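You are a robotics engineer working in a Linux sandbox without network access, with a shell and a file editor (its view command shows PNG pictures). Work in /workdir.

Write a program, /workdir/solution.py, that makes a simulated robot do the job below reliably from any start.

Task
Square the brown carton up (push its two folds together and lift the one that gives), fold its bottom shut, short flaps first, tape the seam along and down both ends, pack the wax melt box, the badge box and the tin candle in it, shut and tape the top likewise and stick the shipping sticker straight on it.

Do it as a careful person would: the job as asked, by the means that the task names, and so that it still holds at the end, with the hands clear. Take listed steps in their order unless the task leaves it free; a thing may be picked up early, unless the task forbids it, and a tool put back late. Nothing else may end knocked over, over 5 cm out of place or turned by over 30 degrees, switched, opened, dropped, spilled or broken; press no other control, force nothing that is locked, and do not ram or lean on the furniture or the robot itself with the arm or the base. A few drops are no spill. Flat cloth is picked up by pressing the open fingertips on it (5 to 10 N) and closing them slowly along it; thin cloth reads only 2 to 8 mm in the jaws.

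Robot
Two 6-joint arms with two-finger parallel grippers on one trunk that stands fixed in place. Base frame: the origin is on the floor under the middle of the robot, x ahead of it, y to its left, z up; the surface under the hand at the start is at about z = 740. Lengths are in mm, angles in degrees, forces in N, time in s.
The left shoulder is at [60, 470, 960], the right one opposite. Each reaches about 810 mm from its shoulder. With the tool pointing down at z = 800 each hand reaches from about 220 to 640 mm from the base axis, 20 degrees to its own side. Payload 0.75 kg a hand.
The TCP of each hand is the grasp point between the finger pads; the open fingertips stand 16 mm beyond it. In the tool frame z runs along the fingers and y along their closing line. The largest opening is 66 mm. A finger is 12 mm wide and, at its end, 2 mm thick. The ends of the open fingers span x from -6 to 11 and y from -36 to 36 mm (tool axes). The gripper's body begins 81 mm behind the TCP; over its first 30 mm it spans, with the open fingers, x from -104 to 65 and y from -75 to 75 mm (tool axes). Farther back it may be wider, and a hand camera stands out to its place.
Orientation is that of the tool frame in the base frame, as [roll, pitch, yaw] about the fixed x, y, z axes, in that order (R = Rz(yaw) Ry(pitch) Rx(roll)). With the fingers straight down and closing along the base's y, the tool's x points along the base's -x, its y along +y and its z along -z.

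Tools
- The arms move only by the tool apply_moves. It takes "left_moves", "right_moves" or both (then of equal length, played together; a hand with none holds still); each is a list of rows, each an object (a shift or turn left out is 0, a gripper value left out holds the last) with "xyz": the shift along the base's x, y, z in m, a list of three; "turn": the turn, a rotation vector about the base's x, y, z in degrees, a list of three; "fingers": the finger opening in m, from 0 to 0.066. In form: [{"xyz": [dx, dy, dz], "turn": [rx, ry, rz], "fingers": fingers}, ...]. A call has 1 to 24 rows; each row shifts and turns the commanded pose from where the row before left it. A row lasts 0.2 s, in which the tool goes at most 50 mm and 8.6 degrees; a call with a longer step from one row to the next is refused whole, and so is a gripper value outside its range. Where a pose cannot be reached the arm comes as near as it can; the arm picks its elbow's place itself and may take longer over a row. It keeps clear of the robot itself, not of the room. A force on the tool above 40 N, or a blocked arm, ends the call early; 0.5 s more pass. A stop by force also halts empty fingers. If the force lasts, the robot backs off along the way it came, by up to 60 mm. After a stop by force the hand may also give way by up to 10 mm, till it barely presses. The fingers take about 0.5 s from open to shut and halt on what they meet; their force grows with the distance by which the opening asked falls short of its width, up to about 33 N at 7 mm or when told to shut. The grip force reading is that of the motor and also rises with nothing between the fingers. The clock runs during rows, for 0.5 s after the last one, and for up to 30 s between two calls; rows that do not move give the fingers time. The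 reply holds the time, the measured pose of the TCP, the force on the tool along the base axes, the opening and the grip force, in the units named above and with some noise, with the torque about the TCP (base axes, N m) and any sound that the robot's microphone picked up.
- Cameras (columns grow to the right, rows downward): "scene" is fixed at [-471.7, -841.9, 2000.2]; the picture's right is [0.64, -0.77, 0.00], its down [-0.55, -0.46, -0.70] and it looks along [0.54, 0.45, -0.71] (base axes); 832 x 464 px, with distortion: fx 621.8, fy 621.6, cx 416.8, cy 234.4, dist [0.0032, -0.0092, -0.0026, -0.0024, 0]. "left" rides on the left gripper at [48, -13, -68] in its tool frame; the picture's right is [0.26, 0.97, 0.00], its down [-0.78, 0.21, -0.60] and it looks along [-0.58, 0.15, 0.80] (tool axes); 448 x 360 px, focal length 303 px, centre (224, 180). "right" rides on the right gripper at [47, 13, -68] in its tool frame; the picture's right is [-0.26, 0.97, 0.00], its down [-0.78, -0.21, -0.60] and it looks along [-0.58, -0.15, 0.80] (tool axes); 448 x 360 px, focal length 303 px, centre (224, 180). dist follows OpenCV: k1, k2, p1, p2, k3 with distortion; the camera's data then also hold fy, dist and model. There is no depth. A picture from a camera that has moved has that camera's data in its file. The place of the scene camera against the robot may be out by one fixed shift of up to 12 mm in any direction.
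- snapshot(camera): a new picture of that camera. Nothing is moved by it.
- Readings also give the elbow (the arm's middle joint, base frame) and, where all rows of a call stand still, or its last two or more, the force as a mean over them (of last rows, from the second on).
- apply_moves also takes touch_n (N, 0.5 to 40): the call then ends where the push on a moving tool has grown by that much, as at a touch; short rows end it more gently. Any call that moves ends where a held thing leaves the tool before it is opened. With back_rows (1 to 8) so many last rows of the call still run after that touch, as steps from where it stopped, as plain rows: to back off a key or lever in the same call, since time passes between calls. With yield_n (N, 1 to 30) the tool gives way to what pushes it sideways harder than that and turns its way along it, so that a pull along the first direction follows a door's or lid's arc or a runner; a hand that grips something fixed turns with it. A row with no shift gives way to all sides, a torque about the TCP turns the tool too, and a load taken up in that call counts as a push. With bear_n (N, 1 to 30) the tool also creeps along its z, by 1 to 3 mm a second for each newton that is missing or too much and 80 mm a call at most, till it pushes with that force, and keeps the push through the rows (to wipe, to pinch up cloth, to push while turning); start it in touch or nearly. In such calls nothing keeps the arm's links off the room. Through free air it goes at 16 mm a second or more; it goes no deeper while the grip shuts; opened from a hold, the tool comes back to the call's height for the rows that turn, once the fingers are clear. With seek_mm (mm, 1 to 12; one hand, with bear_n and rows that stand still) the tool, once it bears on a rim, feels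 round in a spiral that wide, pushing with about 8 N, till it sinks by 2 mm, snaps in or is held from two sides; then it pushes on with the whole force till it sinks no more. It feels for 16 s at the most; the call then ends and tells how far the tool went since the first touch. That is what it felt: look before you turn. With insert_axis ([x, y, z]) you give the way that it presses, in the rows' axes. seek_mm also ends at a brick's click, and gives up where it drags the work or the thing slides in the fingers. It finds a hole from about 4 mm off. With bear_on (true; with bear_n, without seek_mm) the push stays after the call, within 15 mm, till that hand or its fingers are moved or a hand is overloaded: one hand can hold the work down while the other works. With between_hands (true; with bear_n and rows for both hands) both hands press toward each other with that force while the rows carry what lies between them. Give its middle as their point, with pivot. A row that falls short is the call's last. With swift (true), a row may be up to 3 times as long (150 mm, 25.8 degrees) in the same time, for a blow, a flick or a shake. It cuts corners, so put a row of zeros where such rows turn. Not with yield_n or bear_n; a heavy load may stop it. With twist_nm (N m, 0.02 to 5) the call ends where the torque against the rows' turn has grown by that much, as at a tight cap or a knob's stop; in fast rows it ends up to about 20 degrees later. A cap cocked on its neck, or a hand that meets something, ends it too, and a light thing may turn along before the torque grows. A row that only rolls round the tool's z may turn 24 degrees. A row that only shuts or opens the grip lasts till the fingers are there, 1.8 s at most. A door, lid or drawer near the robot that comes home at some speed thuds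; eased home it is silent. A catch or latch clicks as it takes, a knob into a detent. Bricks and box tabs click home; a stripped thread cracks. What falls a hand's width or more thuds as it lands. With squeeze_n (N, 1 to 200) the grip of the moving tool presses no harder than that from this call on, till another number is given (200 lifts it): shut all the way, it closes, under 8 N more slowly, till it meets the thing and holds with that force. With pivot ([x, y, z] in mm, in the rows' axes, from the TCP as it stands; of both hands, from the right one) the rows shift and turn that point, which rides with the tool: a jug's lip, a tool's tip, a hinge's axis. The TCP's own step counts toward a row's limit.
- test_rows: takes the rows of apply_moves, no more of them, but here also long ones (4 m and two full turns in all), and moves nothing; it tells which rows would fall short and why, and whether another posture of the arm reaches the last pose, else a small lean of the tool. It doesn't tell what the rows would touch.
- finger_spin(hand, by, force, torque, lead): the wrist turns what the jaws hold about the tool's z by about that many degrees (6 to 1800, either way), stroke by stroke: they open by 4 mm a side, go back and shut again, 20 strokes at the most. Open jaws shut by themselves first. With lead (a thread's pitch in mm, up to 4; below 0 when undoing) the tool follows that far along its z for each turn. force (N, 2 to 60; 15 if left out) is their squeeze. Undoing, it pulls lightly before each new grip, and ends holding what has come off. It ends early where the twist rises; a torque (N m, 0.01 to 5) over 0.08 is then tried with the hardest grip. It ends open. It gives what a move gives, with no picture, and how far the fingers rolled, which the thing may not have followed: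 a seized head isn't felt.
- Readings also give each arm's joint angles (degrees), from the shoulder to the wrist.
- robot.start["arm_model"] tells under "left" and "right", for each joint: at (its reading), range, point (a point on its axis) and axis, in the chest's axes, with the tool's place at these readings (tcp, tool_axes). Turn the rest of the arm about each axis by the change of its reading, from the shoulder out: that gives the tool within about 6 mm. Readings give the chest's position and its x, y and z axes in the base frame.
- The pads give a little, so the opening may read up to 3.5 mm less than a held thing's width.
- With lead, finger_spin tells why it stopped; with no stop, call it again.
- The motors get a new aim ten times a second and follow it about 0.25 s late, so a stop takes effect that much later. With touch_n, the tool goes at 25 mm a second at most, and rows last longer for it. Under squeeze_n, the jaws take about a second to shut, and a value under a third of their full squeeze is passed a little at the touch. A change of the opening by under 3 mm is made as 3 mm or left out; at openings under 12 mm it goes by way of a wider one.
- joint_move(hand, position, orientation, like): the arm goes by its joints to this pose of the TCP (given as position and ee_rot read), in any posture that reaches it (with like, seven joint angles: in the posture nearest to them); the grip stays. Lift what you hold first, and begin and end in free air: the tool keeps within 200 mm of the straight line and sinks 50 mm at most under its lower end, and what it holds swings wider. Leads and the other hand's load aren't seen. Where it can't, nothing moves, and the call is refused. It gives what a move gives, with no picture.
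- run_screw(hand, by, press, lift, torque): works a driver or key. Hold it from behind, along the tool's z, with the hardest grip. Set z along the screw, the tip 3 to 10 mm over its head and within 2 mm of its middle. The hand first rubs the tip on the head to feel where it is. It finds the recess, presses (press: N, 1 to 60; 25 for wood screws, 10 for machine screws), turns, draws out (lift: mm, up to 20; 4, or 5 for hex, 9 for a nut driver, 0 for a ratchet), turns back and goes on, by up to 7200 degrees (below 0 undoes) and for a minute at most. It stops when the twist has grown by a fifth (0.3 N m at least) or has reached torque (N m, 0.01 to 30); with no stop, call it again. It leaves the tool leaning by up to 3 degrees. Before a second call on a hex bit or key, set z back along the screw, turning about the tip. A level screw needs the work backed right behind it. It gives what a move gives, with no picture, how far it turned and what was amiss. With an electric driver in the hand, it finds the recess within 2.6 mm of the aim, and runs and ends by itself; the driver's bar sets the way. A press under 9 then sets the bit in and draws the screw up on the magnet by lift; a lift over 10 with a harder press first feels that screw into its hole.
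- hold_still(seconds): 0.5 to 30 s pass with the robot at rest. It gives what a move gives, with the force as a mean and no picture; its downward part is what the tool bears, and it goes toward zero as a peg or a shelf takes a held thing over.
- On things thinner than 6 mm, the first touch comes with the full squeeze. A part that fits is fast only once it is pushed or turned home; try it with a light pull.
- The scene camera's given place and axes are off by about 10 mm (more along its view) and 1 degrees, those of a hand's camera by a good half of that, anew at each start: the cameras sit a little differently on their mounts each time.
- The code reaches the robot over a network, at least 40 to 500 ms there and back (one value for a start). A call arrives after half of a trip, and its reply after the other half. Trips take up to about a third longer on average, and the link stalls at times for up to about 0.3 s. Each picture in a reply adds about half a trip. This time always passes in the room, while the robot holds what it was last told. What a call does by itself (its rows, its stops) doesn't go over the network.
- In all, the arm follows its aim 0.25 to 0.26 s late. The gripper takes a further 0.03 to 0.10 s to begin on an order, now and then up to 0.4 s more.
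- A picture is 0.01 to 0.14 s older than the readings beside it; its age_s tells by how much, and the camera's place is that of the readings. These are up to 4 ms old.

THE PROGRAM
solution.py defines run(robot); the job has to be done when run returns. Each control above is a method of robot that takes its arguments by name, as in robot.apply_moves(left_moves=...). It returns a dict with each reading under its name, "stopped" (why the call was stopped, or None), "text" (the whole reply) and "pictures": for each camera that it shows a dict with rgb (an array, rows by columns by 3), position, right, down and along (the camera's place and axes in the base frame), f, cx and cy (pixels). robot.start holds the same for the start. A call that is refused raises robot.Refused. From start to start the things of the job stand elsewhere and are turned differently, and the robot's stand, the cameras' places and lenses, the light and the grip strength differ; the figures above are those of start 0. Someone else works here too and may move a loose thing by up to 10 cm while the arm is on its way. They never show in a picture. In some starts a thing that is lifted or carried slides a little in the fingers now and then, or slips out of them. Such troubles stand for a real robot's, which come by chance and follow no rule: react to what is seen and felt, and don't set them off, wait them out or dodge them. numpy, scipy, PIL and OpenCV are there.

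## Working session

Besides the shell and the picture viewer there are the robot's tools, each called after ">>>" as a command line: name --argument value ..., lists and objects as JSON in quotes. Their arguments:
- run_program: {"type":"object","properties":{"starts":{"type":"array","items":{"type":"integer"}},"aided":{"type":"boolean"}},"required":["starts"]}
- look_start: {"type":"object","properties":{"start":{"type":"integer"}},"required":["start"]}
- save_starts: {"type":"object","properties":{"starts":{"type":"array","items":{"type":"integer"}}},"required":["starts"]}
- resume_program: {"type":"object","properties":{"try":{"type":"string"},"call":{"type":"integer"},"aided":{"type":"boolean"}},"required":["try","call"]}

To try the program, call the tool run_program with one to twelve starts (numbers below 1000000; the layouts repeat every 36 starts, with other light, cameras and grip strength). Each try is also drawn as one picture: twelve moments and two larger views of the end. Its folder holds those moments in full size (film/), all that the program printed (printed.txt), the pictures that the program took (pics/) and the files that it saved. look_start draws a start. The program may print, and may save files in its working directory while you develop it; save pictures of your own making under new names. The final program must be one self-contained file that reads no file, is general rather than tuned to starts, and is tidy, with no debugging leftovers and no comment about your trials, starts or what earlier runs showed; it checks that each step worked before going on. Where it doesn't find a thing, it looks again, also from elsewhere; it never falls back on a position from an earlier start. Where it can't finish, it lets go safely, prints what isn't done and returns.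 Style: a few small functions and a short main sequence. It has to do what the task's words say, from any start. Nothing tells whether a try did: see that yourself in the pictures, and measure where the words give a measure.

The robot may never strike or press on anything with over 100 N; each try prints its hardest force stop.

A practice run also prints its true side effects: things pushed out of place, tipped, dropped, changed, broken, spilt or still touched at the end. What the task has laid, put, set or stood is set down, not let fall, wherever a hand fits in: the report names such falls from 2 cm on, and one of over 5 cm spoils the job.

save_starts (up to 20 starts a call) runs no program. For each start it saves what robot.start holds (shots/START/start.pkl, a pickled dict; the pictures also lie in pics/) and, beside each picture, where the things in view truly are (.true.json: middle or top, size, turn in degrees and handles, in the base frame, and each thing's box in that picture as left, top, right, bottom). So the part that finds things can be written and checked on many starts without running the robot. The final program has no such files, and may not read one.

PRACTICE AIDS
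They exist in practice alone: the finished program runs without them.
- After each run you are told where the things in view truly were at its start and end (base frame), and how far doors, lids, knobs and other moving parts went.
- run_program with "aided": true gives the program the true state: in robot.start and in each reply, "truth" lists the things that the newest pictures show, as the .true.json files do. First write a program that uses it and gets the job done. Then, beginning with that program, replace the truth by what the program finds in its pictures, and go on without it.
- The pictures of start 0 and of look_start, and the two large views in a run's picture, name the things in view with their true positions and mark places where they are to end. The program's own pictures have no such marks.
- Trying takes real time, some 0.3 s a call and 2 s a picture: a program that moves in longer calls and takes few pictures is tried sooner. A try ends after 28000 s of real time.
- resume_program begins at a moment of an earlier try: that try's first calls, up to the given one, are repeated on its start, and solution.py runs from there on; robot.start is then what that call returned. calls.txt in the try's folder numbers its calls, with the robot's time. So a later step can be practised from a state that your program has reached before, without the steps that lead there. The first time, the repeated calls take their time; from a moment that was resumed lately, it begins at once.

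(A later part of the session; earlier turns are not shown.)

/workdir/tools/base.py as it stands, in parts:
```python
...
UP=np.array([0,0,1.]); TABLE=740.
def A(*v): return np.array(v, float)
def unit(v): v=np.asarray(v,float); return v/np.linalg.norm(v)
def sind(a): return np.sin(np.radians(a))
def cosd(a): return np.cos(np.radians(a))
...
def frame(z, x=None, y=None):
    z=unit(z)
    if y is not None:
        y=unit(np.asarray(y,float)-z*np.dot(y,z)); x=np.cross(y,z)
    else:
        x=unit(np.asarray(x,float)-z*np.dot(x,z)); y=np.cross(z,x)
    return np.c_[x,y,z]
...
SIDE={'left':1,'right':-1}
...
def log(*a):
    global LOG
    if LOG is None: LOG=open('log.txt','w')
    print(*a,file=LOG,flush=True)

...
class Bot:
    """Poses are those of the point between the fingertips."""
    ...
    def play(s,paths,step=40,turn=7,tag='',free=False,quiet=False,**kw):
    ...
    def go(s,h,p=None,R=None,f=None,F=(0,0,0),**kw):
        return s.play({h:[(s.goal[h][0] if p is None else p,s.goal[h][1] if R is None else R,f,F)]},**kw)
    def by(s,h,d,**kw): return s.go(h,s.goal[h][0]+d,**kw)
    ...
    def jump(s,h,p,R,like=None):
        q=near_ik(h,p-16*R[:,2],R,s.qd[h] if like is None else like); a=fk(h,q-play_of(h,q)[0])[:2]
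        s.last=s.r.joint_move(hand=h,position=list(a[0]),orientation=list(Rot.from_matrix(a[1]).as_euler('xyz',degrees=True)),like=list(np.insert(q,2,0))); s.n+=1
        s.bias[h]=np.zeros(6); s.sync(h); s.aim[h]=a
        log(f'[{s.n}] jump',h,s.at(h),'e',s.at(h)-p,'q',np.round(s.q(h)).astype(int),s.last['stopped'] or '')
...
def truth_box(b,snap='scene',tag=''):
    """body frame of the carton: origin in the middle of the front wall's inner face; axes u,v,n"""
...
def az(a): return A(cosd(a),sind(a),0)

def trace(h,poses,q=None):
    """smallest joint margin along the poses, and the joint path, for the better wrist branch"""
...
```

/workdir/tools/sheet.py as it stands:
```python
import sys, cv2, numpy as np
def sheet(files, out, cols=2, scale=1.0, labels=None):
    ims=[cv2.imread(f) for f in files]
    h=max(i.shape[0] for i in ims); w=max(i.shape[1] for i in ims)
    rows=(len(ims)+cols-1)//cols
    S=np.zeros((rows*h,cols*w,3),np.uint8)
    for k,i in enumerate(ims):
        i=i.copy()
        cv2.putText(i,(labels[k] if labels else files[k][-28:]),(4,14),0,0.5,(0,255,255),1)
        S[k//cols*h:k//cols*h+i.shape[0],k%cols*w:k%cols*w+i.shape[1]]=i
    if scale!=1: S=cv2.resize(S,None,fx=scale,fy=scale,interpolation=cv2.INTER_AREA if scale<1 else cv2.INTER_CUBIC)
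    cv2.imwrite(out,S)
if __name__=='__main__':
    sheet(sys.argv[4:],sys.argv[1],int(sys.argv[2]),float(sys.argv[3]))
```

>>> resume_program --try "040_start33" --call 176 --aided true

```text
start 33: the program crashed; ended at 209 s after 10 calls; force stops 0; side effects: none; picture: runs/041_start33/film.png
truly, at the start (base frame, mm): brown carton middle [469.0, -5.0, 742.0], turned -90.0 degrees; wax melt box middle [469.0, 180.0, 756.0], turned 0.0 degrees; brown carton inside top [424.0, -5.0, 818.0], turned -90.0 degrees; badge box middle [612.0, 133.0, 754.0], turned 179.0 degrees; tin candle middle [457.0, 272.0, 758.0], turned 40.0 degrees; shipping sticker middle [554.0, 290.0, 815.0], turned -90.0 degrees; brown carton front bottom flap middle [380.0, -5.0, 742.0], turned to 0.0 degrees (shut 90.0, open 0.0); brown carton back bottom flap middle [380.0, -155.0, 751.0], turned to 0.0 degrees (shut 90.0, open 0.0); brown carton left bottom flap middle [384.0, 25.0, 748.0], turned to 0.0 degrees (shut 90.0, open 0.0); label feeder middle [580.0, 290.0, 777.0], turned -90.0 degrees; brown carton right bottom flap middle [384.0, -185.0, 744.0], turned to -0.0 degrees (shut 90.0, open 0.0); brown carton left wall middle [469.0, 25.0, 748.0], turned to 2.0 degrees (shut 90.0, open 0.0); brown carton back wall middle [469.0, -155.0, 751.0], turned to 178.0 degrees (shut 90.0, open 0.0); brown carton right wall middle [469.0, -185.0, 744.0], turned to 2.0 degrees (shut 90.0, open 0.0); brown carton left top flap middle [554.0, 25.0, 748.0], turned to 0.0 degrees (shut 90.0, open 0.0); brown carton front top flap middle [558.0, -5.0, 742.0], turned to 0.0 degrees (shut 90.0, open 0.0)
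truly, at the end (base frame, mm): brown carton middle [278.0, -112.0, 866.0], turned -74.0 degrees; wax melt box middle [469.0, 180.0, 756.0], turned 0.0 degrees; brown carton inside top [352.0, -90.0, 911.0], turned -74.0 degrees; badge box middle [612.0, 133.0, 754.0], turned 179.0 degrees; tin candle middle [457.0, 272.0, 758.0], turned 40.0 degrees; shipping sticker middle [554.0, 290.0, 815.0], turned -90.0 degrees; brown carton left bottom flap middle [331.0, -21.0, 934.0], turned to 57.8 degrees (shut 90.0, open 0.0); brown carton right bottom flap middle [373.0, -160.0, 924.0], turned to 73.2 degrees (shut 90.0, open 0.0); brown carton front bottom flap middle [278.0, -112.0, 955.0], turned to -1.2 degrees (shut 90.0, open 0.0); brown carton back bottom flap middle [426.0, -73.0, 955.0], turned to 1.2 degrees (shut 90.0, open 0.0); brown carton left wall middle [323.0, 10.0, 866.0], turned to 88.2 degrees (shut 90.0, open 0.0); brown carton right wall middle [383.0, -195.0, 866.0], turned to 88.2 degrees (shut 90.0, open 0.0); brown carton back wall middle [427.0, -73.0, 866.0], turned to 91.8 degrees (shut 90.0, open 0.0); brown carton left top flap middle [323.0, 10.0, 782.0], turned to 0.0 degrees (shut 90.0, open 0.0); brown carton right top flap middle [382.0, -195.0, 782.0], turned to -0.0 degrees (shut 90.0, open 0.0); brown carton front top flap middle [279.0, -112.0, 778.0], turned to 1.4 degrees (shut 90.0, open 0.0)
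truly, parts that move: brown carton front bottom flap turns from 90 (shut) to 0 (open) degrees: 0 at the start, -13.3 to 0.5 on the way, -1.2 at the end; brown carton back bottom flap turns from 90 (shut) to 0 (open) degrees: 0 at the start, -10.4 to 14.3 on the way, 1.2 at the end; brown carton left bottom flap turns from 90 (shut) to 0 (open) degrees: 0 at the start, 0 to 97.9 on the way, 57.8 at the end; brown carton right bottom flap turns from 90 (shut) to 0 (open) degrees: -0 at the start, -1.2 to 122.2 on the way, 73.2 at the end; brown carton left wall turns from 90 (shut) to 0 (open) degrees: 2 at the start, 2 to 92.6 on the way, 88.2 at the end; brown carton back wall turns from 90 (shut) to 0 (open) degrees: 178 at the start, 87.4 to 178 on the way, 91.8 at the end; brown carton right wall turns from 90 (shut) to 0 (open) degrees: 2 at the start, 2 to 92.6 on the way, 88.2 at the end; brown carton left top flap turns from 90 (shut) to 0 (open) degrees: 0 at the start, 0 to 0 on the way, 0 at the end
Traceback (most recent call last):
  File "solution.py", line 230, in run
    p=lg(h,0,off=30)+70*UP; m,Q=trace(h,[(p,RS[h])]+[(lg(h,a),RS[h]) for a in (0,45,90)]); log(h,m,Q[0])
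                                                                                                   ~^^^
TypeError: 'NoneType' object is not subscriptable
```

```bash
cd /workdir && tools/lg | grep -v "box o" | cut -c1-150; python3 tools/show.py - 4 400 all
```

```text
 [1] snap scene bbf=-1 btf=-0 bw=90 fbf=0 lbf=86 ltf=0 lw=90 rbf=85 rtf=-0 rw=90 ([279.0, -119.0, 866.0], -74.0, 90)
[2] ph105 l [348.1 -49.6 917.5] e [10.2 -1.1 14.9] F [-4 11 22] op 0.0 q [58 27 85 16 32 153]
[2] ph105 r [376.9 -145.8 909. ] e [10.2 0.2 6.3] F [2 -6 16] op 0.0 q [30 15 105 43 55 81]
 [3] snap scene bbf=1 btf=4 bw=90 fbf=0 lbf=92 ltf=0 lw=90 rbf=95 rtf=-0 rw=90 ([283.0, -117.0, 866.0], -74.0, 90)
[4] ph120 l [352.7 -49.6 916. ] e [16.1 -5.5 27. ] F [-4 9 31] op 0.0 q [58 26 87 17 29 150]
[4] ph120 r [381.4 -144.5 906. ] e [13.4 5.8 17. ] F [4 -3 23] op 0.0 q [30 16 105 44 54 78]
 [5] snap scene bbf=4 btf=8 bw=90 fbf=-2 lbf=93 ltf=0 lw=90 rbf=98 rtf=-0 rw=90 ([289.0, -115.0, 866.0], -74.0, 90)
[6] ph130 l [350.2 -49.6 911. ] e [15. -10.1 30.3] F [-1 2 31] op 0.0 q [58 26 88 18 27 146]
[6] ph130 r [370.8 -148.5 881.1] e [1.4 6.6 0.4] F [5 2 11] op 0.0 q [30 18 107 45 53 79]
 [7] snap scene bbf=14 bw=88 fbf=-13 ftf=-3 lbf=97 ltf=0 lw=92 rbf=122 rtf=-0 rw=92 ([295.0, -113.0, 866.0], -76.0, 91)
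[8] l [324.4 6. 1025.9] e [-9.4 0.5 -15.5] F [0 -2 -2] op 0.0 q [56 12 85 13 51 157]
[8] r [359.7 -197. 1031.8] e [-11.2 3. -9.6] F [0 0 -1] op 0.0 q [25 3 96 35 78 93]
 [9] snap scene bbf=1 btf=3 bw=92 fbf=-1 ftf=1 lbf=58 ltf=0 lw=88 rbf=73 rtf=-0 rw=88 ([278.0, -112.0, 866.0], -74.0, 90)
```

View /workdir/view/a.png

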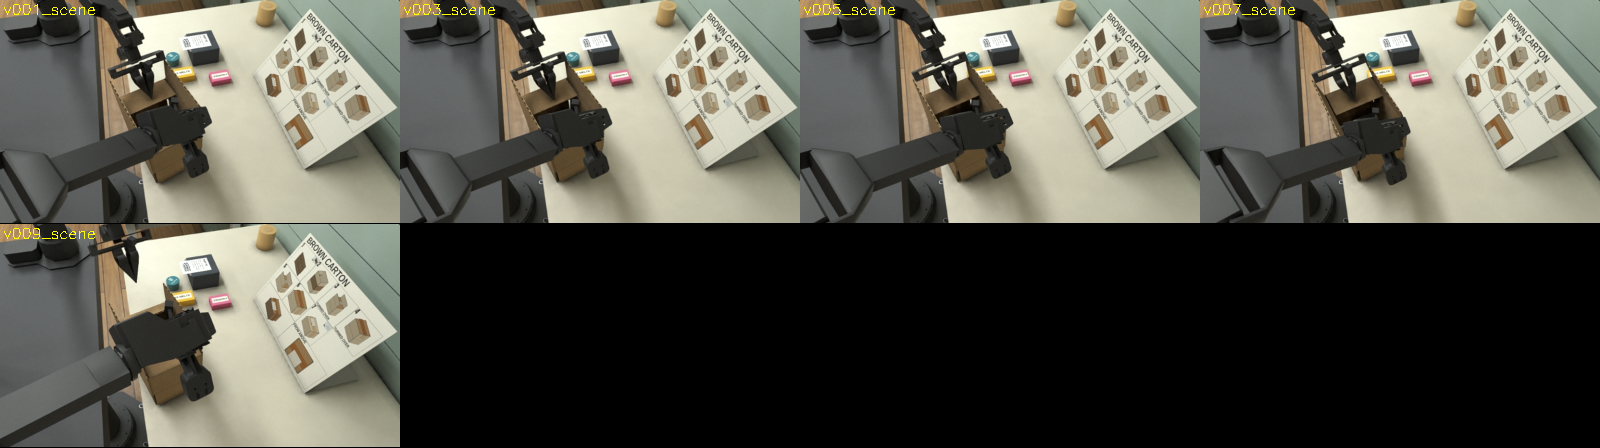

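```bash
cd /workdir
cat > tools/e29.py <<'E'
def run(robot):
    b=Bot(robot); B=truth_box(b)
    u=unit(B['R'][:,0]*A(1,1,0)); w=np.cross(UP,u); c=B['c']*A(1,1,0)+917*UP
    def at(h,ph,r=55,off=4,d=u,half=105): s=SIDE[h]; return c-s*d*half+r*(s*d*sind(ph)+UP*cosd(ph))+off*(-s*d*cosd(ph)+UP*sind(ph))
    la={'left':az(88),'right':az(-105)}
    RS={h:frame(-la[h]*sind(48)-UP*cosd(48),x=la[h]) for h in SIDE}
    lg=lambda h,ph,**k:at(h,ph,d=-w,half=75,**k)
    for h in SIDE:
        p=lg(h,0,off=25)+60*UP; m,Q=trace(h,[(p,RS[h])]+[(lg(h,a),RS[h]) for a in (0,45,90)]); log(h,m,Q[0])
        b.by(h,A(0,50*SIDE[h],40)); b.jump(h,p+A(0,50*SIDE[h],30),RS[h],like=Q[0]); b.go(h,p)
    b.play({h:[(lg(h,0,off=25),RS[h],0)] for h in SIDE},free=True); truth_box(b)
    b.play({h:[(lg(h,0,off=6),RS[h],0)] for h in SIDE},step=8); truth_box(b)
    for a in (20,40,60,80,90):
        b.play({h:[(lg(h,a-10,r=50),RS[h]),(lg(h,a,r=50),RS[h])] for h in SIDE},step=8,tag=f'ph{a}'); truth_box(b)
E
cat tools/base.py tools/e29.py > solution.py
```

```text
(no output)
```

>>> resume_program --try "041_start33" --call 186 --aided true

```text
start 33: the program ran to its end; ended at 231 s after 21 calls; force stops 0; side effects: order carton front bottom is still touched; order carton back bottom is still touched; picture: runs/042_start33/film.png
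truly, at the start (base frame, mm): brown carton middle [469.0, -5.0, 742.0], turned -90.0 degrees; wax melt box middle [469.0, 180.0, 756.0], turned 0.0 degrees; brown carton inside top [424.0, -5.0, 818.0], turned -90.0 degrees; badge box middle [612.0, 133.0, 754.0], turned 179.0 degrees; tin candle middle [457.0, 272.0, 758.0], turned 40.0 degrees; shipping sticker middle [554.0, 290.0, 815.0], turned -90.0 degrees; brown carton front bottom flap middle [380.0, -5.0, 742.0], turned to 0.0 degrees (shut 90.0, open 0.0); brown carton back bottom flap middle [380.0, -155.0, 751.0], turned to 0.0 degrees (shut 90.0, open 0.0); brown carton left bottom flap middle [384.0, 25.0, 748.0], turned to 0.0 degrees (shut 90.0, open 0.0); label feeder middle [580.0, 290.0, 777.0], turned -90.0 degrees; brown carton right bottom flap middle [384.0, -185.0, 744.0], turned to -0.0 degrees (shut 90.0, open 0.0); brown carton left wall middle [469.0, 25.0, 748.0], turned to 2.0 degrees (shut 90.0, open 0.0); brown carton back wall middle [469.0, -155.0, 751.0], turned to 178.0 degrees (shut 90.0, open 0.0); brown carton right wall middle [469.0, -185.0, 744.0], turned to 2.0 degrees (shut 90.0, open 0.0); brown carton left top flap middle [554.0, 25.0, 748.0], turned to 0.0 degrees (shut 90.0, open 0.0); brown carton front top flap middle [558.0, -5.0, 742.0], turned to 0.0 degrees (shut 90.0, open 0.0)
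truly, at the end (base frame, mm): brown carton middle [316.0, -98.0, 866.0], turned -66.0 degrees; wax melt box middle [469.0, 180.0, 756.0], turned 0.0 degrees; brown carton inside top [387.0, -67.0, 911.0], turned -66.0 degrees; badge box middle [612.0, 133.0, 754.0], turned 179.0 degrees; tin candle middle [457.0, 272.0, 758.0], turned 40.0 degrees; shipping sticker middle [554.0, 290.0, 815.0], turned -90.0 degrees; brown carton front bottom flap middle [319.0, -97.0, 955.0], turned to 3.6 degrees (shut 90.0, open 0.0); brown carton back bottom flap middle [456.0, -39.0, 955.0], turned to 4.4 degrees (shut 90.0, open 0.0); brown carton back wall middle [458.0, -38.0, 866.0], turned to 90.9 degrees (shut 90.0, open 0.0); brown carton left bottom flap middle [357.0, 0.0, 933.0], turned to 58.2 degrees (shut 90.0, open 0.0); brown carton right bottom flap middle [416.0, -132.0, 924.0], turned to 73.3 degrees (shut 90.0, open 0.0); brown carton left wall middle [345.0, 30.0, 866.0], turned to 89.1 degrees (shut 90.0, open 0.0); brown carton right wall middle [430.0, -166.0, 866.0], turned to 89.1 degrees (shut 90.0, open 0.0); brown carton front top flap middle [315.0, -98.0, 778.0], turned to -2.7 degrees (shut 90.0, open 0.0); brown carton back top flap middle [454.0, -40.0, 778.0], turned to 6.9 degrees (shut 90.0, open 0.0); brown carton left top flap middle [344.0, 30.0, 781.0], turned to 0.0 degrees (shut 90.0, open 0.0)
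truly, parts that move: brown carton front bottom flap turns from 90 (shut) to 0 (open) degrees: 0 at the start, -13.3 to 3.8 on the way, 3.6 at the end; brown carton back bottom flap turns from 90 (shut) to 0 (open) degrees: 0 at the start, -1.2 to 14.3 on the way, 4.4 at the end; brown carton left bottom flap turns from 90 (shut) to 0 (open) degrees: 0 at the start, 0 to 97.9 on the way, 58.2 at the end; brown carton right bottom flap turns from 90 (shut) to 0 (open) degrees: -0 at the start, -0 to 122.2 on the way, 73.3 at the end; brown carton left wall turns from 90 (shut) to 0 (open) degrees: 2 at the start, 2 to 91.5 on the way, 89.1 at the end; brown carton back wall turns from 90 (shut) to 0 (open) degrees: 178 at the start, 88.5 to 178 on the way, 90.9 at the end; brown carton right wall turns from 90 (shut) to 0 (open) degrees: 2 at the start, 2 to 91.5 on the way, 89.1 at the end; brown carton left top flap turns from 90 (shut) to 0 (open) degrees: 0 at the start, 0 to 0 on the way, 0 at the end
```

```bash
cd /workdir && tools/lg | grep -v "box o" | cut -c1-150; python3 tools/show.py - 4 400 all
```

```text
 [1] snap scene bbf=1 btf=3 bw=92 fbf=-1 ftf=1 lbf=58 ltf=0 lw=88 rbf=73 rtf=-0 rw=88 ([278.0, -112.0, 866.0], -74.0, 90)
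left 27.997086075096576 [43.5 42. 41.5 37.7 65.5 -54.8]
[2] l [328.4 57.2 1077.5] e [3.9 1.1 11. ] F [2 -3 1] op 0.0 q [51 3 87 15 58 153]
[3] jump left [446.2 -13.3 1068.1] e [-2.4 1.2 6.1] q [40 32 53 39 67 -59] 
[4] l [446.5 -65.1 1030.6] e [-2.1 -0.6 -1.4] F [-5 4 -2] op 0.0 q [44 41 43 37 65 -55]
right 47.94789342497455 [51.4 -18.5 125.4 33.9 32.2 -45.8]
[5] r [360.3 -248.8 1077.3] e [0.6 -1.5 5.3] F [0 0 -1] op 0.0 q [17 -2 93 35 88 90]
[6] jump right [258.3 -170.9 1062.4] e [1.7 -0.4 0.4] q [43 -27 126 35 43 -49] 
[7] r [255.7 -122.9 1030.6] e [-0.9 -2.4 -1.4] F [-1 -2 -1] op 0.0 q [52 -19 125 32 33 -44]
[8] l [449.5 -65. 972.4] e [0.9 -0.5 0.4] F [0 -1 1] op 0.0 q [43 42 53 42 57 -64]
[8] r [255.7 -120.3 972.7] e [-0.8 0.2 0.7] F [0 0 1] op 0.0 q [52 -14 133 50 23 -64]
 [9] snap scene bbf=1 btf=3 bw=92 fbf=-1 ftf=1 lbf=58 ltf=0 lw=88 rbf=73 rw=88 ([278.0, -112.0, 866.0], -74.0, 90)
[10] l [432.9 -68.4 970.1] e [2.5 1.4 -1.9] F [6 -4 0] op 0.0 q [45 39 58 42 54 -63]
[10] r [272.5 -115.6 969.8] e [-2.4 -0.4 -2.2] F [-2 -1 0] op 0.0 q [49 -10 131 54 24 -69]
 [11] snap scene bbf=2 btf=3 bw=92 fbf=0 ftf=1 lbf=58 ltf=0 lw=88 rbf=73 rw=88 ([278.0, -112.0, 866.0], -73.0, 90)
[12] ph20 l [436.1 -59.1 969.6] e [24.3 16.1 4.2] F [9 -1 2] op 0.0 q [45 37 63 42 50 -64]
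[12] ph20 r [285.9 -107.1 963.9] e [-7.5 2.7 -1.5] F [-8 -6 3] op 0.0 q [48 -7 128 57 25 -74]
 [13] snap scene bbf=6 btf=6 bw=91 fbf=4 ftf=-1 lbf=58 ltf=0 lw=89 rbf=73 rw=89 ([289.0, -108.0, 866.0], -72.0, 90)
[14] ph40 l [445. -50. 969.5] e [48.3 29.7 11.6] F [14 2 5] op 0.0 q [44 35 66 42 47 -65]
[14] ph40 r [295.2 -100.3 959.4] e [-13.3 5.1 1.5] F [-13 -10 8] op 0.0 q [47 -4 127 60 26 -79]
 [15] snap scene bbf=6 btf=10 bw=91 fbf=4 ftf=-4 lbf=58 lw=89 rbf=73 rtf=-0 rw=89 ([299.0, -105.0, 866.0], -69.0, 90)
[16] ph60 l [451.9 -43.5 969.5] e [66.9 39.6 24. ] F [17 6 10] op 0.0 q [43 34 69 44 44 -67]
[16] ph60 r [300.7 -93.6 948.8] e [-19.5 8.4 3.4] F [-17 -12 11] op 0.0 q [47 -1 125 63 26 -83]
 [17] snap scene bbf=6 btf=13 bw=91 fbf=4 ftf=-6 lbf=58 ltf=0 lw=89 rbf=73 rw=89 ([307.0, -102.0, 866.0], -68.0, 90)
[18] ph80 l [461.7 -37.1 961.5] e [83.7 48. 31.9] F [0 1 1] op 0.0 q [42 34 71 46 42 -68]
[18] ph80 r [307.3 -89.7 946.4] e [-19.8 10.2 16.8] F [-1 -2 4] op 0.0 q [46 0 125 68 25 -91]
 stopped in row 4 (left hand): the arm was blocked; the commanded pose is now the measured one
 [19] snap scene bbf=6 btf=12 bw=91 fbf=4 ftf=-2 lbf=58 ltf=0 lw=89 rbf=73 rw=89 ([313.0, -100.0, 866.0], -67.0, 91)
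[20] ph90 l [465.4 -33.6 959.7] e [88.8 51.9 38.7] F [0 1 1] op 0.0 q [42 34 71 47 42 -67]
[20] ph90 r [309.8 -87.7 946.4] e [-18.8 11.8 25.4] F [-2 -1 2] op 0.0 q [46 1 125 69 25 -92]
 stopped in row 13 (left hand): the arm was blocked; the commanded pose is now the measured one
 [21] snap scene bbf=4 btf=7 bw=91 fbf=4 ftf=-3 lbf=58 ltf=0 lw=89 rbf=73 rw=89 ([316.0, -98.0, 866.0], -66.0, 90)
```

View /workdir/view/a.png

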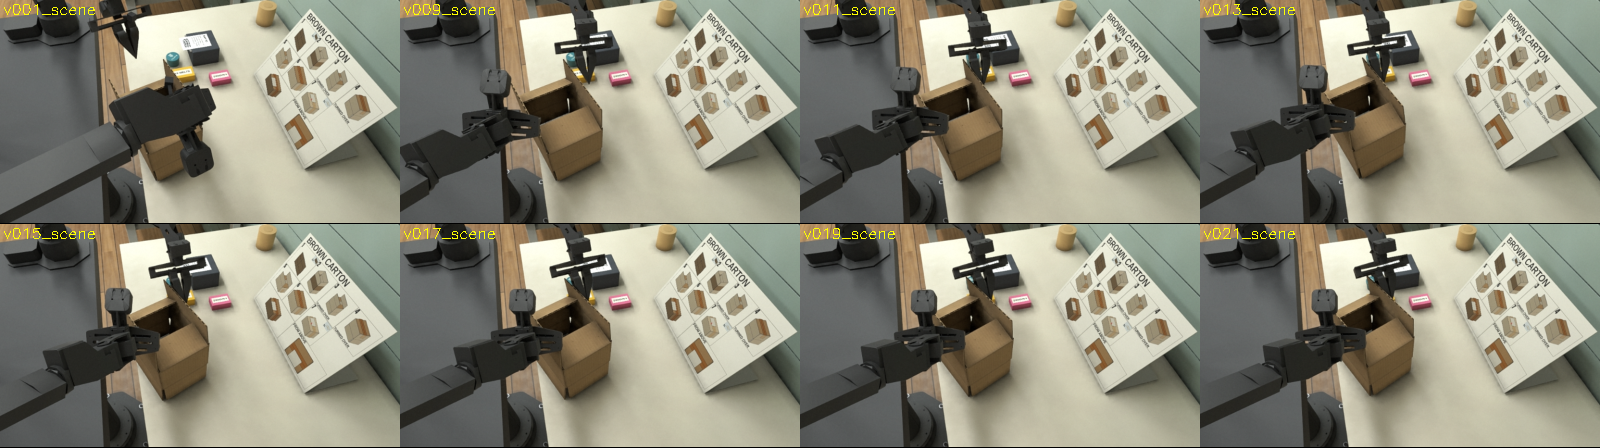

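```bash
cd /workdir
cat > tools/e30.py <<'E'
def run(robot):
    b=Bot(robot); B=truth_box(b)
    u=unit(B['R'][:,0]*A(1,1,0)); w=np.cross(UP,u); c=B['c']*A(1,1,0)+913*UP
    def at(h,ph,r=55,off=4,d=u,half=105): s=SIDE[h]; return c-s*d*half+r*(s*d*sind(ph)+UP*cosd(ph))+off*(-s*d*cosd(ph)+UP*sind(ph))
    RS=lambda h,L:frame(SIDE[h]*u*sind(L)-UP*cosd(L),x=SIDE[h]*u)
    b.play({h:[(at(h,70,r=50,off=14),RS(h,35)),(at(h,70,r=36,off=14),RS(h,35)),(at(h,85,r=36),RS(h,35))] for h in SIDE},step=8); truth_box(b)
    for a,L in ((105,35),(120,35),(135,30),(150,25),(165,20)):
        b.play({h:[(at(h,a-7,r=36,off=6),RS(h,L)),(at(h,a,r=36,off=6),RS(h,L))] for h in SIDE},step=8,tag=f'ph{a}'); truth_box(b)
    robot.hold_still(seconds=15); truth_box(b)
    b.play({h:[(at(h,a,r=36,off=6),RS(h,30)) for a in (140,120,100,85,70,50)]+[(at(h,50)+A(0,40*SIDE[h],90),RS(h,35))] for h in SIDE},step=8); B=truth_box(b)
    robot.hold_still(seconds=15); truth_box(b)
E
cat tools/base.py tools/e30.py > solution.py
```

```text
(no output)
```

>>> resume_program --try "040_start33" --call 176 --aided true

```text
start 33: the program ran to its end; ended at 237 s after 20 calls; force stops 0; side effects: none; picture: runs/043_start33/film.png
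truly, at the start (base frame, mm): brown carton middle [469.0, -5.0, 742.0], turned -90.0 degrees; wax melt box middle [469.0, 180.0, 756.0], turned 0.0 degrees; brown carton inside top [424.0, -5.0, 818.0], turned -90.0 degrees; badge box middle [612.0, 133.0, 754.0], turned 179.0 degrees; tin candle middle [457.0, 272.0, 758.0], turned 40.0 degrees; shipping sticker middle [554.0, 290.0, 815.0], turned -90.0 degrees; brown carton front bottom flap middle [380.0, -5.0, 742.0], turned to 0.0 degrees (shut 90.0, open 0.0); brown carton back bottom flap middle [380.0, -155.0, 751.0], turned to 0.0 degrees (shut 90.0, open 0.0); brown carton left bottom flap middle [384.0, 25.0, 748.0], turned to 0.0 degrees (shut 90.0, open 0.0); label feeder middle [580.0, 290.0, 777.0], turned -90.0 degrees; brown carton right bottom flap middle [384.0, -185.0, 744.0], turned to -0.0 degrees (shut 90.0, open 0.0); brown carton left wall middle [469.0, 25.0, 748.0], turned to 2.0 degrees (shut 90.0, open 0.0); brown carton back wall middle [469.0, -155.0, 751.0], turned to 178.0 degrees (shut 90.0, open 0.0); brown carton right wall middle [469.0, -185.0, 744.0], turned to 2.0 degrees (shut 90.0, open 0.0); brown carton left top flap middle [554.0, 25.0, 748.0], turned to 0.0 degrees (shut 90.0, open 0.0); brown carton front top flap middle [558.0, -5.0, 742.0], turned to 0.0 degrees (shut 90.0, open 0.0)
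truly, at the end (base frame, mm): brown carton middle [273.0, -116.0, 866.0], turned -73.0 degrees; wax melt box middle [469.0, 180.0, 756.0], turned 0.0 degrees; brown carton inside top [346.0, -93.0, 911.0], turned -73.0 degrees; badge box middle [612.0, 133.0, 754.0], turned 179.0 degrees; tin candle middle [457.0, 272.0, 758.0], turned 40.0 degrees; shipping sticker middle [554.0, 290.0, 815.0], turned -90.0 degrees; brown carton left bottom flap middle [327.0, -25.0, 917.0], turned to 84.9 degrees (shut 90.0, open 0.0); brown carton right bottom flap middle [365.0, -158.0, 918.0], turned to 82.9 degrees (shut 90.0, open 0.0); brown carton back bottom flap middle [420.0, -67.0, 955.0], turned to -1.4 degrees (shut 90.0, open 0.0); brown carton front bottom flap middle [272.0, -116.0, 955.0], turned to -1.3 degrees (shut 90.0, open 0.0); brown carton right wall middle [377.0, -194.0, 866.0], turned to 91.4 degrees (shut 90.0, open 0.0); brown carton back wall middle [419.0, -67.0, 866.0], turned to 88.6 degrees (shut 90.0, open 0.0); brown carton left top flap middle [315.0, 11.0, 782.0], turned to 0.0 degrees (shut 90.0, open 0.0); brown carton right top flap middle [377.0, -194.0, 782.0], turned to -0.0 degrees (shut 90.0, open 0.0); brown carton back top flap middle [419.0, -67.0, 778.0], turned to 0.0 degrees (shut 90.0, open 0.0); brown carton front top flap middle [274.0, -116.0, 778.0], turned to 1.4 degrees (shut 90.0, open 0.0)
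truly, parts that move: brown carton front bottom flap turns from 90 (shut) to 0 (open) degrees: 0 at the start, -1.3 to 0.5 on the way, -1.3 at the end; brown carton back bottom flap turns from 90 (shut) to 0 (open) degrees: 0 at the start, -1.4 to 0 on the way, -1.4 at the end; brown carton left bottom flap turns from 90 (shut) to 0 (open) degrees: 0 at the start, 0 to 140.4 on the way, 84.9 at the end; brown carton right bottom flap turns from 90 (shut) to 0 (open) degrees: -0 at the start, -0 to 137 on the way, 82.9 at the end; brown carton left wall turns from 90 (shut) to 0 (open) degrees: 2 at the start, 2 to 92.2 on the way, 91.4 at the end; brown carton back wall turns from 90 (shut) to 0 (open) degrees: 178 at the start, 87.8 to 178 on the way, 88.6 at the end; brown carton right wall turns from 90 (shut) to 0 (open) degrees: 2 at the start, 2 to 92.2 on the way, 91.4 at the end; brown carton left top flap turns from 90 (shut) to 0 (open) degrees: 0 at the start, 0 to 0 on the way, 0 at the end
```

```bash
cd /workdir && tools/lg | grep -v "box o" | cut -c1-150
```

```text
 [1] snap scene bbf=-1 btf=-0 bw=90 fbf=0 lbf=86 ltf=0 lw=90 rbf=85 rtf=-0 rw=90 ([279.0, -119.0, 866.0], -74.0, 90)
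[2] l [327.7 -31.7 911.8] e [-4.9 -1.1 -8.3] F [0 2 6] op 0.0 q [59 24 90 16 35 155]
[2] r [363.8 -155.9 915. ] e [-8.2 8. -5.2] F [1 0 5] op 0.0 q [30 14 105 41 60 82]
 [3] snap scene bbf=-1 btf=0 bw=88 fbf=0 ftf=2 lbf=100 ltf=0 rbf=88 rtf=-0 rw=92 ([272.0, -117.0, 866.0], -74.0, 90)
[4] ph105 l [326.2 -35.1 901.1] e [-6.7 -3.7 -8.4] F [1 -1 4] op 0.0 q [59 25 90 16 33 154]
[4] ph105 r [362.7 -153.8 904.2] e [-9.1 9.3 -5.3] F [0 0 6] op 0.0 q [30 15 105 41 59 80]
 [5] snap scene bbf=-1 btf=0 bw=88 fbf=0 lbf=113 ltf=0 lw=92 rbf=103 rtf=-0 rw=92 ([272.0, -117.0, 866.0], -74.0, 90)
[6] ph120 l [325. -33.8 890.1] e [-7.3 -4.4 -10.1] F [0 -3 3] op 0.0 q [59 26 91 17 31 153]
[6] ph120 r [361.5 -154.7 894.5] e [-10.9 10.5 -5.7] F [1 2 4] op 0.0 q [30 16 106 42 58 79]
 [7] snap scene bbf=-1 btf=0 bw=88 fbf=0 lbf=126 ltf=0 lw=92 rbf=115 rtf=-0 rw=92 ([272.0, -117.0, 866.0], -74.0, 90)
[8] ph135 l [323.4 -29.8 886.5] e [-7.6 -4.8 -5.3] F [2 -4 2] op 0.0 q [59 27 88 13 37 157]
[8] ph135 r [360.9 -158.9 886.2] e [-12.8 10.5 -5.6] F [-3 2 4] op 0.0 q [32 16 105 36 57 84]
 [9] snap scene bbf=-1 btf=0 bw=88 fbf=-0 lbf=132 ltf=0 lw=92 rbf=127 rtf=-0 rw=92 ([273.0, -117.0, 866.0], -73.0, 90)
[10] ph150 l [322.8 -26.3 884.8] e [-6.3 -7.5 0. ] F [1 -5 4] op 0.0 q [60 28 84 9 43 160]
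[10] ph150 r [362. -160.5 882.8] e [-13.5 15.2 -2. ] F [-1 3 10] op 0.0 q [33 17 104 31 57 88]
 [11] snap scene bbf=-1 bw=88 fbf=-1 ftf=2 lbf=136 ltf=0 lw=92 rbf=132 rtf=-0 rw=92 ([273.0, -117.0, 866.0], -73.0, 90)
[12] ph165 l [321.1 -24. 883.2] e [-5.8 -13. 3.5] F [6 -14 5] op 0.0 q [60 30 81 7 48 162]
[12] ph165 r [362.2 -162.8 880.1] e [-15.6 20.7 0.3] F [-2 6 12] op 0.0 q [35 17 103 25 57 93]
 [13] snap scene bbf=-1 bw=88 fbf=-1 ftf=2 lbf=140 ltf=0 lw=92 rbf=137 rtf=-0 rw=92 ([272.0, -117.0, 866.0], -73.0, 90)
 [14] snap scene bbf=-1 bw=88 fbf=-1 ftf=2 lbf=140 ltf=0 lw=92 rbf=137 rtf=-0 rw=92 ([272.0, -117.0, 866.0], -73.0, 90)
[16] l [325.3 7.4 1025.2] e [-8.5 1.9 -16.2] F [0 -2 -1] op 0.0 q [56 12 84 13 53 157]
[16] r [360.2 -195.2 1032.6] e [-10.7 4.8 -8.9] F [0 0 -2] op 0.0 q [25 4 95 35 80 92]
 [17] snap scene bbf=-1 btf=0 bw=89 fbf=-1 lbf=85 ltf=0 lw=91 rbf=83 rtf=-0 rw=91 ([273.0, -116.0, 866.0], -73.0, 90)
 [18] snap scene bbf=-1 btf=0 bw=89 fbf=-1 ftf=1 lbf=85 ltf=0 rbf=83 rtf=-0 rw=91 ([273.0, -116.0, 866.0], -73.0, 90)
```

```bash
cd /workdir
cat tools/base.py tools/e29.py > solution.py; tail -1 runs/043_start33/calls.txt
```

```text
196 236.8 s snapshot
```

>>> resume_program --try "043_start33" --call 196 --aided true

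```text
start 33: the program ran to its end; ended at 257 s after 21 calls; force stops 0; side effects: order carton back bottom is still touched; order carton front bottom is still touched; picture: runs/044_start33/film.png
truly, at the start (base frame, mm): brown carton middle [469.0, -5.0, 742.0], turned -90.0 degrees; wax melt box middle [469.0, 180.0, 756.0], turned 0.0 degrees; brown carton inside top [424.0, -5.0, 818.0], turned -90.0 degrees; badge box middle [612.0, 133.0, 754.0], turned 179.0 degrees; tin candle middle [457.0, 272.0, 758.0], turned 40.0 degrees; shipping sticker middle [554.0, 290.0, 815.0], turned -90.0 degrees; brown carton front bottom flap middle [380.0, -5.0, 742.0], turned to 0.0 degrees (shut 90.0, open 0.0); brown carton back bottom flap middle [380.0, -155.0, 751.0], turned to 0.0 degrees (shut 90.0, open 0.0); brown carton left bottom flap middle [384.0, 25.0, 748.0], turned to 0.0 degrees (shut 90.0, open 0.0); label feeder middle [580.0, 290.0, 777.0], turned -90.0 degrees; brown carton right bottom flap middle [384.0, -185.0, 744.0], turned to -0.0 degrees (shut 90.0, open 0.0); brown carton left wall middle [469.0, 25.0, 748.0], turned to 2.0 degrees (shut 90.0, open 0.0); brown carton back wall middle [469.0, -155.0, 751.0], turned to 178.0 degrees (shut 90.0, open 0.0); brown carton right wall middle [469.0, -185.0, 744.0], turned to 2.0 degrees (shut 90.0, open 0.0); brown carton left top flap middle [554.0, 25.0, 748.0], turned to 0.0 degrees (shut 90.0, open 0.0); brown carton front top flap middle [558.0, -5.0, 742.0], turned to 0.0 degrees (shut 90.0, open 0.0)
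truly, at the end (base frame, mm): brown carton middle [243.0, -121.0, 865.0], turned -73.0 degrees; wax melt box middle [469.0, 180.0, 756.0], turned 0.0 degrees; brown carton inside top [316.0, -98.0, 910.0], turned -73.0 degrees; badge box middle [612.0, 133.0, 754.0], turned 179.0 degrees; tin candle middle [457.0, 272.0, 758.0], turned 40.0 degrees; shipping sticker middle [554.0, 290.0, 815.0], turned -90.0 degrees; brown carton back bottom flap middle [380.0, -83.0, 953.0], turned to 17.0 degrees (shut 90.0, open 0.0); brown carton front bottom flap middle [279.0, -109.0, 919.0], turned to 86.2 degrees (shut 90.0, open 0.0); brown carton right bottom flap middle [338.0, -166.0, 913.0], turned to 89.3 degrees (shut 90.0, open 0.0); brown carton left bottom flap middle [296.0, -35.0, 912.0], turned to 89.6 degrees (shut 90.0, open 0.0); brown carton back wall middle [392.0, -81.0, 866.0], turned to 91.8 degrees (shut 90.0, open 0.0); brown carton right wall middle [348.0, -203.0, 866.0], turned to 88.2 degrees (shut 90.0, open 0.0); brown carton back top flap middle [399.0, -79.0, 778.0], turned to -11.2 degrees (shut 90.0, open 0.0); brown carton front top flap middle [250.0, -119.0, 777.0], turned to 10.0 degrees (shut 90.0, open 0.0); brown carton right top flap middle [348.0, -203.0, 781.0], turned to -0.0 degrees (shut 90.0, open 0.0); brown carton left top flap middle [287.0, 1.0, 780.0], turned to 0.0 degrees (shut 90.0, open 0.0)
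truly, parts that move: brown carton front bottom flap turns from 90 (shut) to 0 (open) degrees: 0 at the start, -1.3 to 86.2 on the way, 86.2 at the end; brown carton back bottom flap turns from 90 (shut) to 0 (open) degrees: 0 at the start, -1.4 to 17 on the way, 17 at the end; brown carton left bottom flap turns from 90 (shut) to 0 (open) degrees: 0 at the start, 0 to 140.4 on the way, 89.6 at the end; brown carton right bottom flap turns from 90 (shut) to 0 (open) degrees: -0 at the start, -0 to 137 on the way, 89.3 at the end; brown carton left wall turns from 90 (shut) to 0 (open) degrees: 2 at the start, 2 to 92.2 on the way, 89 at the end; brown carton back wall turns from 90 (shut) to 0 (open) degrees: 178 at the start, 87.8 to 178 on the way, 91.8 at the end; brown carton right wall turns from 90 (shut) to 0 (open) degrees: 2 at the start, 2 to 92.2 on the way, 88.2 at the end; brown carton left top flap turns from 90 (shut) to 0 (open) degrees: 0 at the start, 0 to 0 on the way, 0 at the end
```

```bash
cd /workdir && tools/lg | grep -v "box o" | tail -22 | cut -c1-150
```

```text
[7] r [250.7 -122.6 1031. ] e [0.3 -2. -1. ] F [-1 -1 0] op 0.0 q [52 -19 126 32 32 -43]
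[8] l [442.6 -62.2 970.3] e [1. 0.2 -1.7] F [-1 2 1] op 0.0 q [44 40 56 42 55 -64]
[8] r [250.9 -119.8 973.6] e [0.6 0.9 1.6] F [0 0 2] op 0.0 q [52 -14 134 49 22 -63]
 [9] snap scene bbf=-1 btf=0 bw=89 fbf=-1 ftf=1 lbf=85 ltf=0 lw=91 rbf=83 rw=91 ([273.0, -116.0, 866.0], -73.0, 90)
[10] l [426.2 -66. 972.9] e [2.7 1.9 0.9] F [6 -3 0] op 0.0 q [45 38 61 43 53 -64]
[10] r [266.1 -116. 969. ] e [-2.4 -0.9 -3. ] F [-2 -2 0] op 0.0 q [50 -11 132 53 23 -68]
 [11] snap scene bbf=0 btf=0 bw=89 fbf=0 ftf=1 lbf=85 ltf=0 lw=91 rbf=83 rw=91 ([273.0, -116.0, 866.0], -73.0, 90)
[12] ph20 l [421.8 -64.1 970.5] e [16.8 9.5 5.1] F [7 -3 2] op 0.0 q [46 36 65 43 49 -64]
[12] ph20 r [278.9 -107.9 962.1] e [-8.2 1.6 -3.3] F [-6 -3 1] op 0.0 q [49 -8 130 57 24 -73]
 [13] snap scene bbf=8 btf=1 bw=92 fbf=8 ftf=-0 lbf=85 lw=88 rbf=83 rtf=-0 rw=88 ([279.0, -112.0, 866.0], -70.0, 90)
[14] ph40 l [419.5 -61.4 969.5] e [29.6 16.8 11.6] F [10 -3 2] op 0.0 q [46 34 68 44 46 -65]
[14] ph40 r [292.4 -101. 957.9] e [-9.7 3.9 0.1] F [-8 -3 3] op 0.0 q [47 -5 127 60 25 -78]
 [15] snap scene bbf=13 btf=2 bw=91 fbf=21 ftf=-2 lbf=85 lw=89 rbf=83 rtf=-0 rw=89 ([282.0, -110.0, 866.0], -70.0, 90)
[16] ph60 l [418. -61.3 964.7] e [39.8 20.4 19.2] F [9 1 6] op 0.0 q [47 33 71 45 43 -67]
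[16] ph60 r [303.1 -95.3 948.4] e [-10.7 6.1 2.9] F [-7 -4 8] op 0.0 q [47 -2 126 64 24 -83]
 [17] snap scene bbf=16 btf=2 bw=91 fbf=44 ftf=-2 lbf=87 lw=89 rbf=86 rtf=-0 rw=89 ([282.0, -109.0, 866.0], -70.0, 90)
[18] ph80 l [417.9 -60.9 945.5] e [46.7 22.9 15.9] F [9 2 9] op 0.0 q [47 34 73 47 41 -69]
[18] ph80 r [309.1 -92.5 932.4] e [-11.6 6.7 2.8] F [-5 -2 7] op 0.0 q [46 1 126 71 24 -90]
 [19] snap scene bbf=17 btf=-2 bw=91 fbf=76 ftf=2 lbf=89 ltf=0 rbf=89 rtf=-0 rw=89 ([277.0, -111.0, 866.0], -70.0, 90)
[20] ph90 l [388.3 -80.2 943.1] e [18.4 4.1 22.1] F [4 2 16] op 0.0 q [50 34 74 49 40 -68]
[20] ph90 r [323.4 -99.3 923.5] e [1.4 -0.5 2.5] F [0 0 4] op 0.0 q [44 3 126 75 23 -95]
 [21] snap scene bbf=17 btf=-11 bw=92 fbf=86 ftf=10 lbf=90 ltf=0 rbf=89 rtf=-0 rw=88 ([243.0, -121.0, 865.0], -73.0, 90)
```

```bash
cd /workdir && ls runs/019_start33 runs/020_start33 runs/021_start33 | tr '\n' ' '; cat tools/e10.py; python3 tools/show.py 021 4 440 all
```

```text
runs/019_start33: calls.txt film film.png log.txt pics printed.txt shots.pkl solution.py v004_right.png v006_right.png v008_right.png v010_right.png v012_right.png v015_right.png v017_right.png v020_right.png v022_right.png  runs/020_start33: calls.txt film film.png log.txt pics printed.txt shots.pkl solution.py v007_right.png v013_right.png v015_right.png v021_right.png v023_left.png v024_scene.png v048_right.png v049_left.png v054_right.png v055_left.png v056_scene.png  runs/021_start33: calls.txt film film.png log.txt pics printed.txt shots.pkl solution.py v003_left.png v007_left.png v008_scene.png v010_left.png v012_left.png v014_left.png v016_left.png v018_left.png v020_left.png v021_scene.png def run(robot):
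    b=Bot(robot)
    b.jump('left',A(330,380,1000),DOWN)
    g=A(483,-416,769); ax=A(cosd(10),sind(10),0); sd=np.cross(UP,ax)
    b.jump('right',A(400,-416,1000),DOWN)
    look(b,'right',g,-UP,330)
    log(b.T['red tape gun'])
    look(b,'right',g+110*ax,-UP,190)
    look(b,'right',g-80*ax,-UP,200)
    look(b,'right',g,-UP+1.2*sd,300)
    look(b,'right',g+100*ax,-UP+1.2*sd,210)
    b.jump('right',A(400,-416,1000),DOWN)
    look(b,'right',g,-UP-1.2*sd,290)
    look(b,'right',g+100*ax,-UP-1.2*sd,210)
    b.jump('right',A(400,-416,1000),DOWN)
    look(b,'right',g+120*ax,-UP-.5*ax,200)
    look(b,'right',g-60*ax,-UP+.7*ax,230)
```

View /workdir/view/a.png

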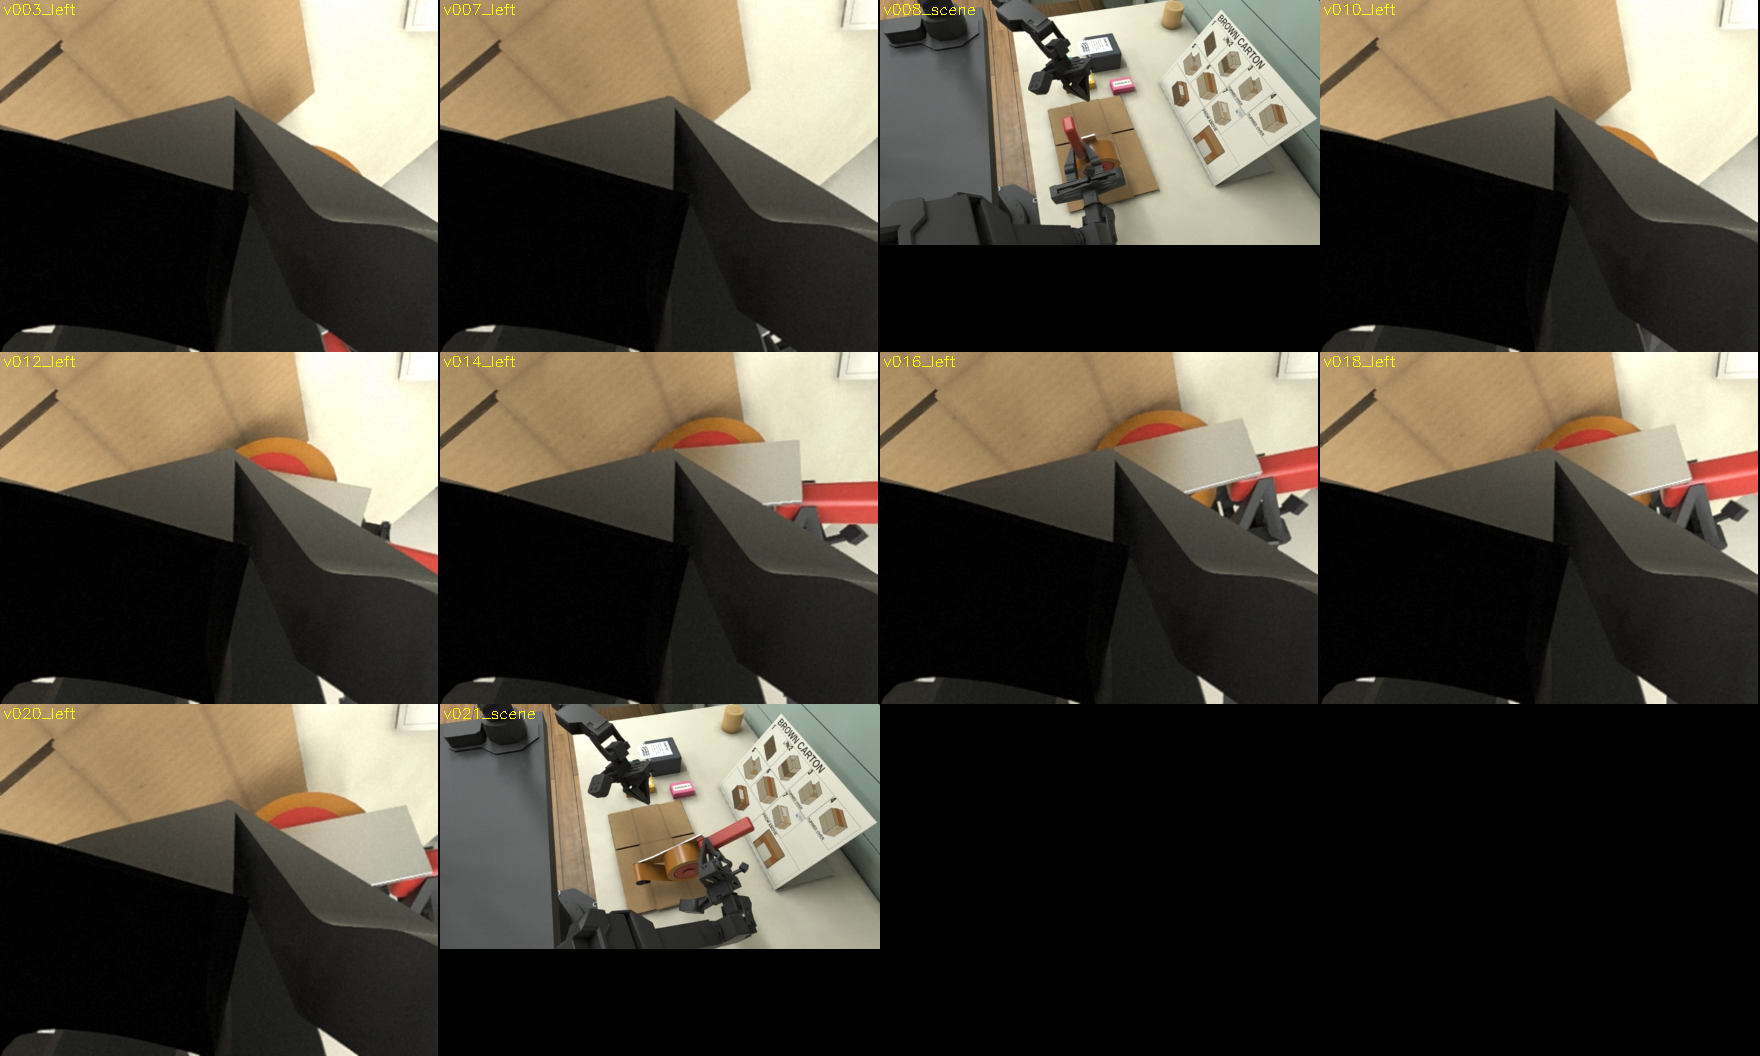

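```bash
cd /workdir && python3 tools/show.py 019 3 560 4 6 10 12 17 20; grep -o '{"name": "red tape gun[^}]*}' start0/pics/*.true.json shots/0/pics/*scene.true.json | head -3; cat tools/e11.py
```

```text
shots/0/pics/000_scene.true.json:{"name": "red tape gun", "centre": [506.0, -491.0, 769.0], "size": [307.0, 125.0, 58.0], "yaw": -8.0, "tilt": 0, "foot_top_z": [740.0, 798.0], "handles": [[411.0, -496.0, 769.0]], "box": [521, 269, 613, 346]}
def gunlog(b):
    t=b.T['red tape gun']; log('   gun',t['centre'],t['yaw'],t['tilt'],t['handles'],[ (k,v) for k,v in t.items() if k not in('name','centre','size','yaw','tilt','foot_top_z','handles','box')], [n for n in b.T if 'tape' in n])
def run(robot):
    b=Bot(robot)
    b.jump('left',A(330,300,1000),DOWN)
    Rg=rot(UP,10); o=A(483,-416,769)+Rg@A(141.5,-50.5,0); G=gun_grasp(0,-1)
    p,R=held(G,o,Rg)
    b.jump('right',p+150*UP,R)
    b.go('right',p+45*UP,R,50,free=True); b.trim('right')
    b.snap('right')
    b.go('right',p,R,50,free=True); b.trim('right')
    b.grip('right',0,6); b.snap('right'); gunlog(b)
    b.by('right',100*UP,step=15,tag='lift'); b.snap('right'); gunlog(b)
    d=A(-1,0,0)
    b.by('right',100*UP,free=True)
    b.go('right',*held(G,A(540,-200,850),gunR(d,80)),free=True,tag='upright'); b.trim('right')
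    b.snap('right'); gunlog(b)
    b.jump('left',A(440,60,900),frame(A(.2,-1,-.7),x=A(0,0,1))); b.snap('left'); b.snap('scene')
    z=A(.2,-.5,-1)
    b.go('left',A(469,10,790),frame(z,x=A(0,0,1)),0,free=True); b.go('left',A(469,10,760),free=True); b.feel('left',-UP,30,lag=6)
    b.go('right',*held(G,A(540,-200,780),gunR(d,80)),free=True)
    b.feel('right',-UP,40)
    b.snap('right'); gunlog(b); b.snap('left')
    for i in range(4):
        b.by('right',30*d,step=10,tag='roll')
    b.snap('right'); gunlog(b); b.snap('left'); b.snap('scene')grep: start0/pics/*.true.json: No such file or directory
```

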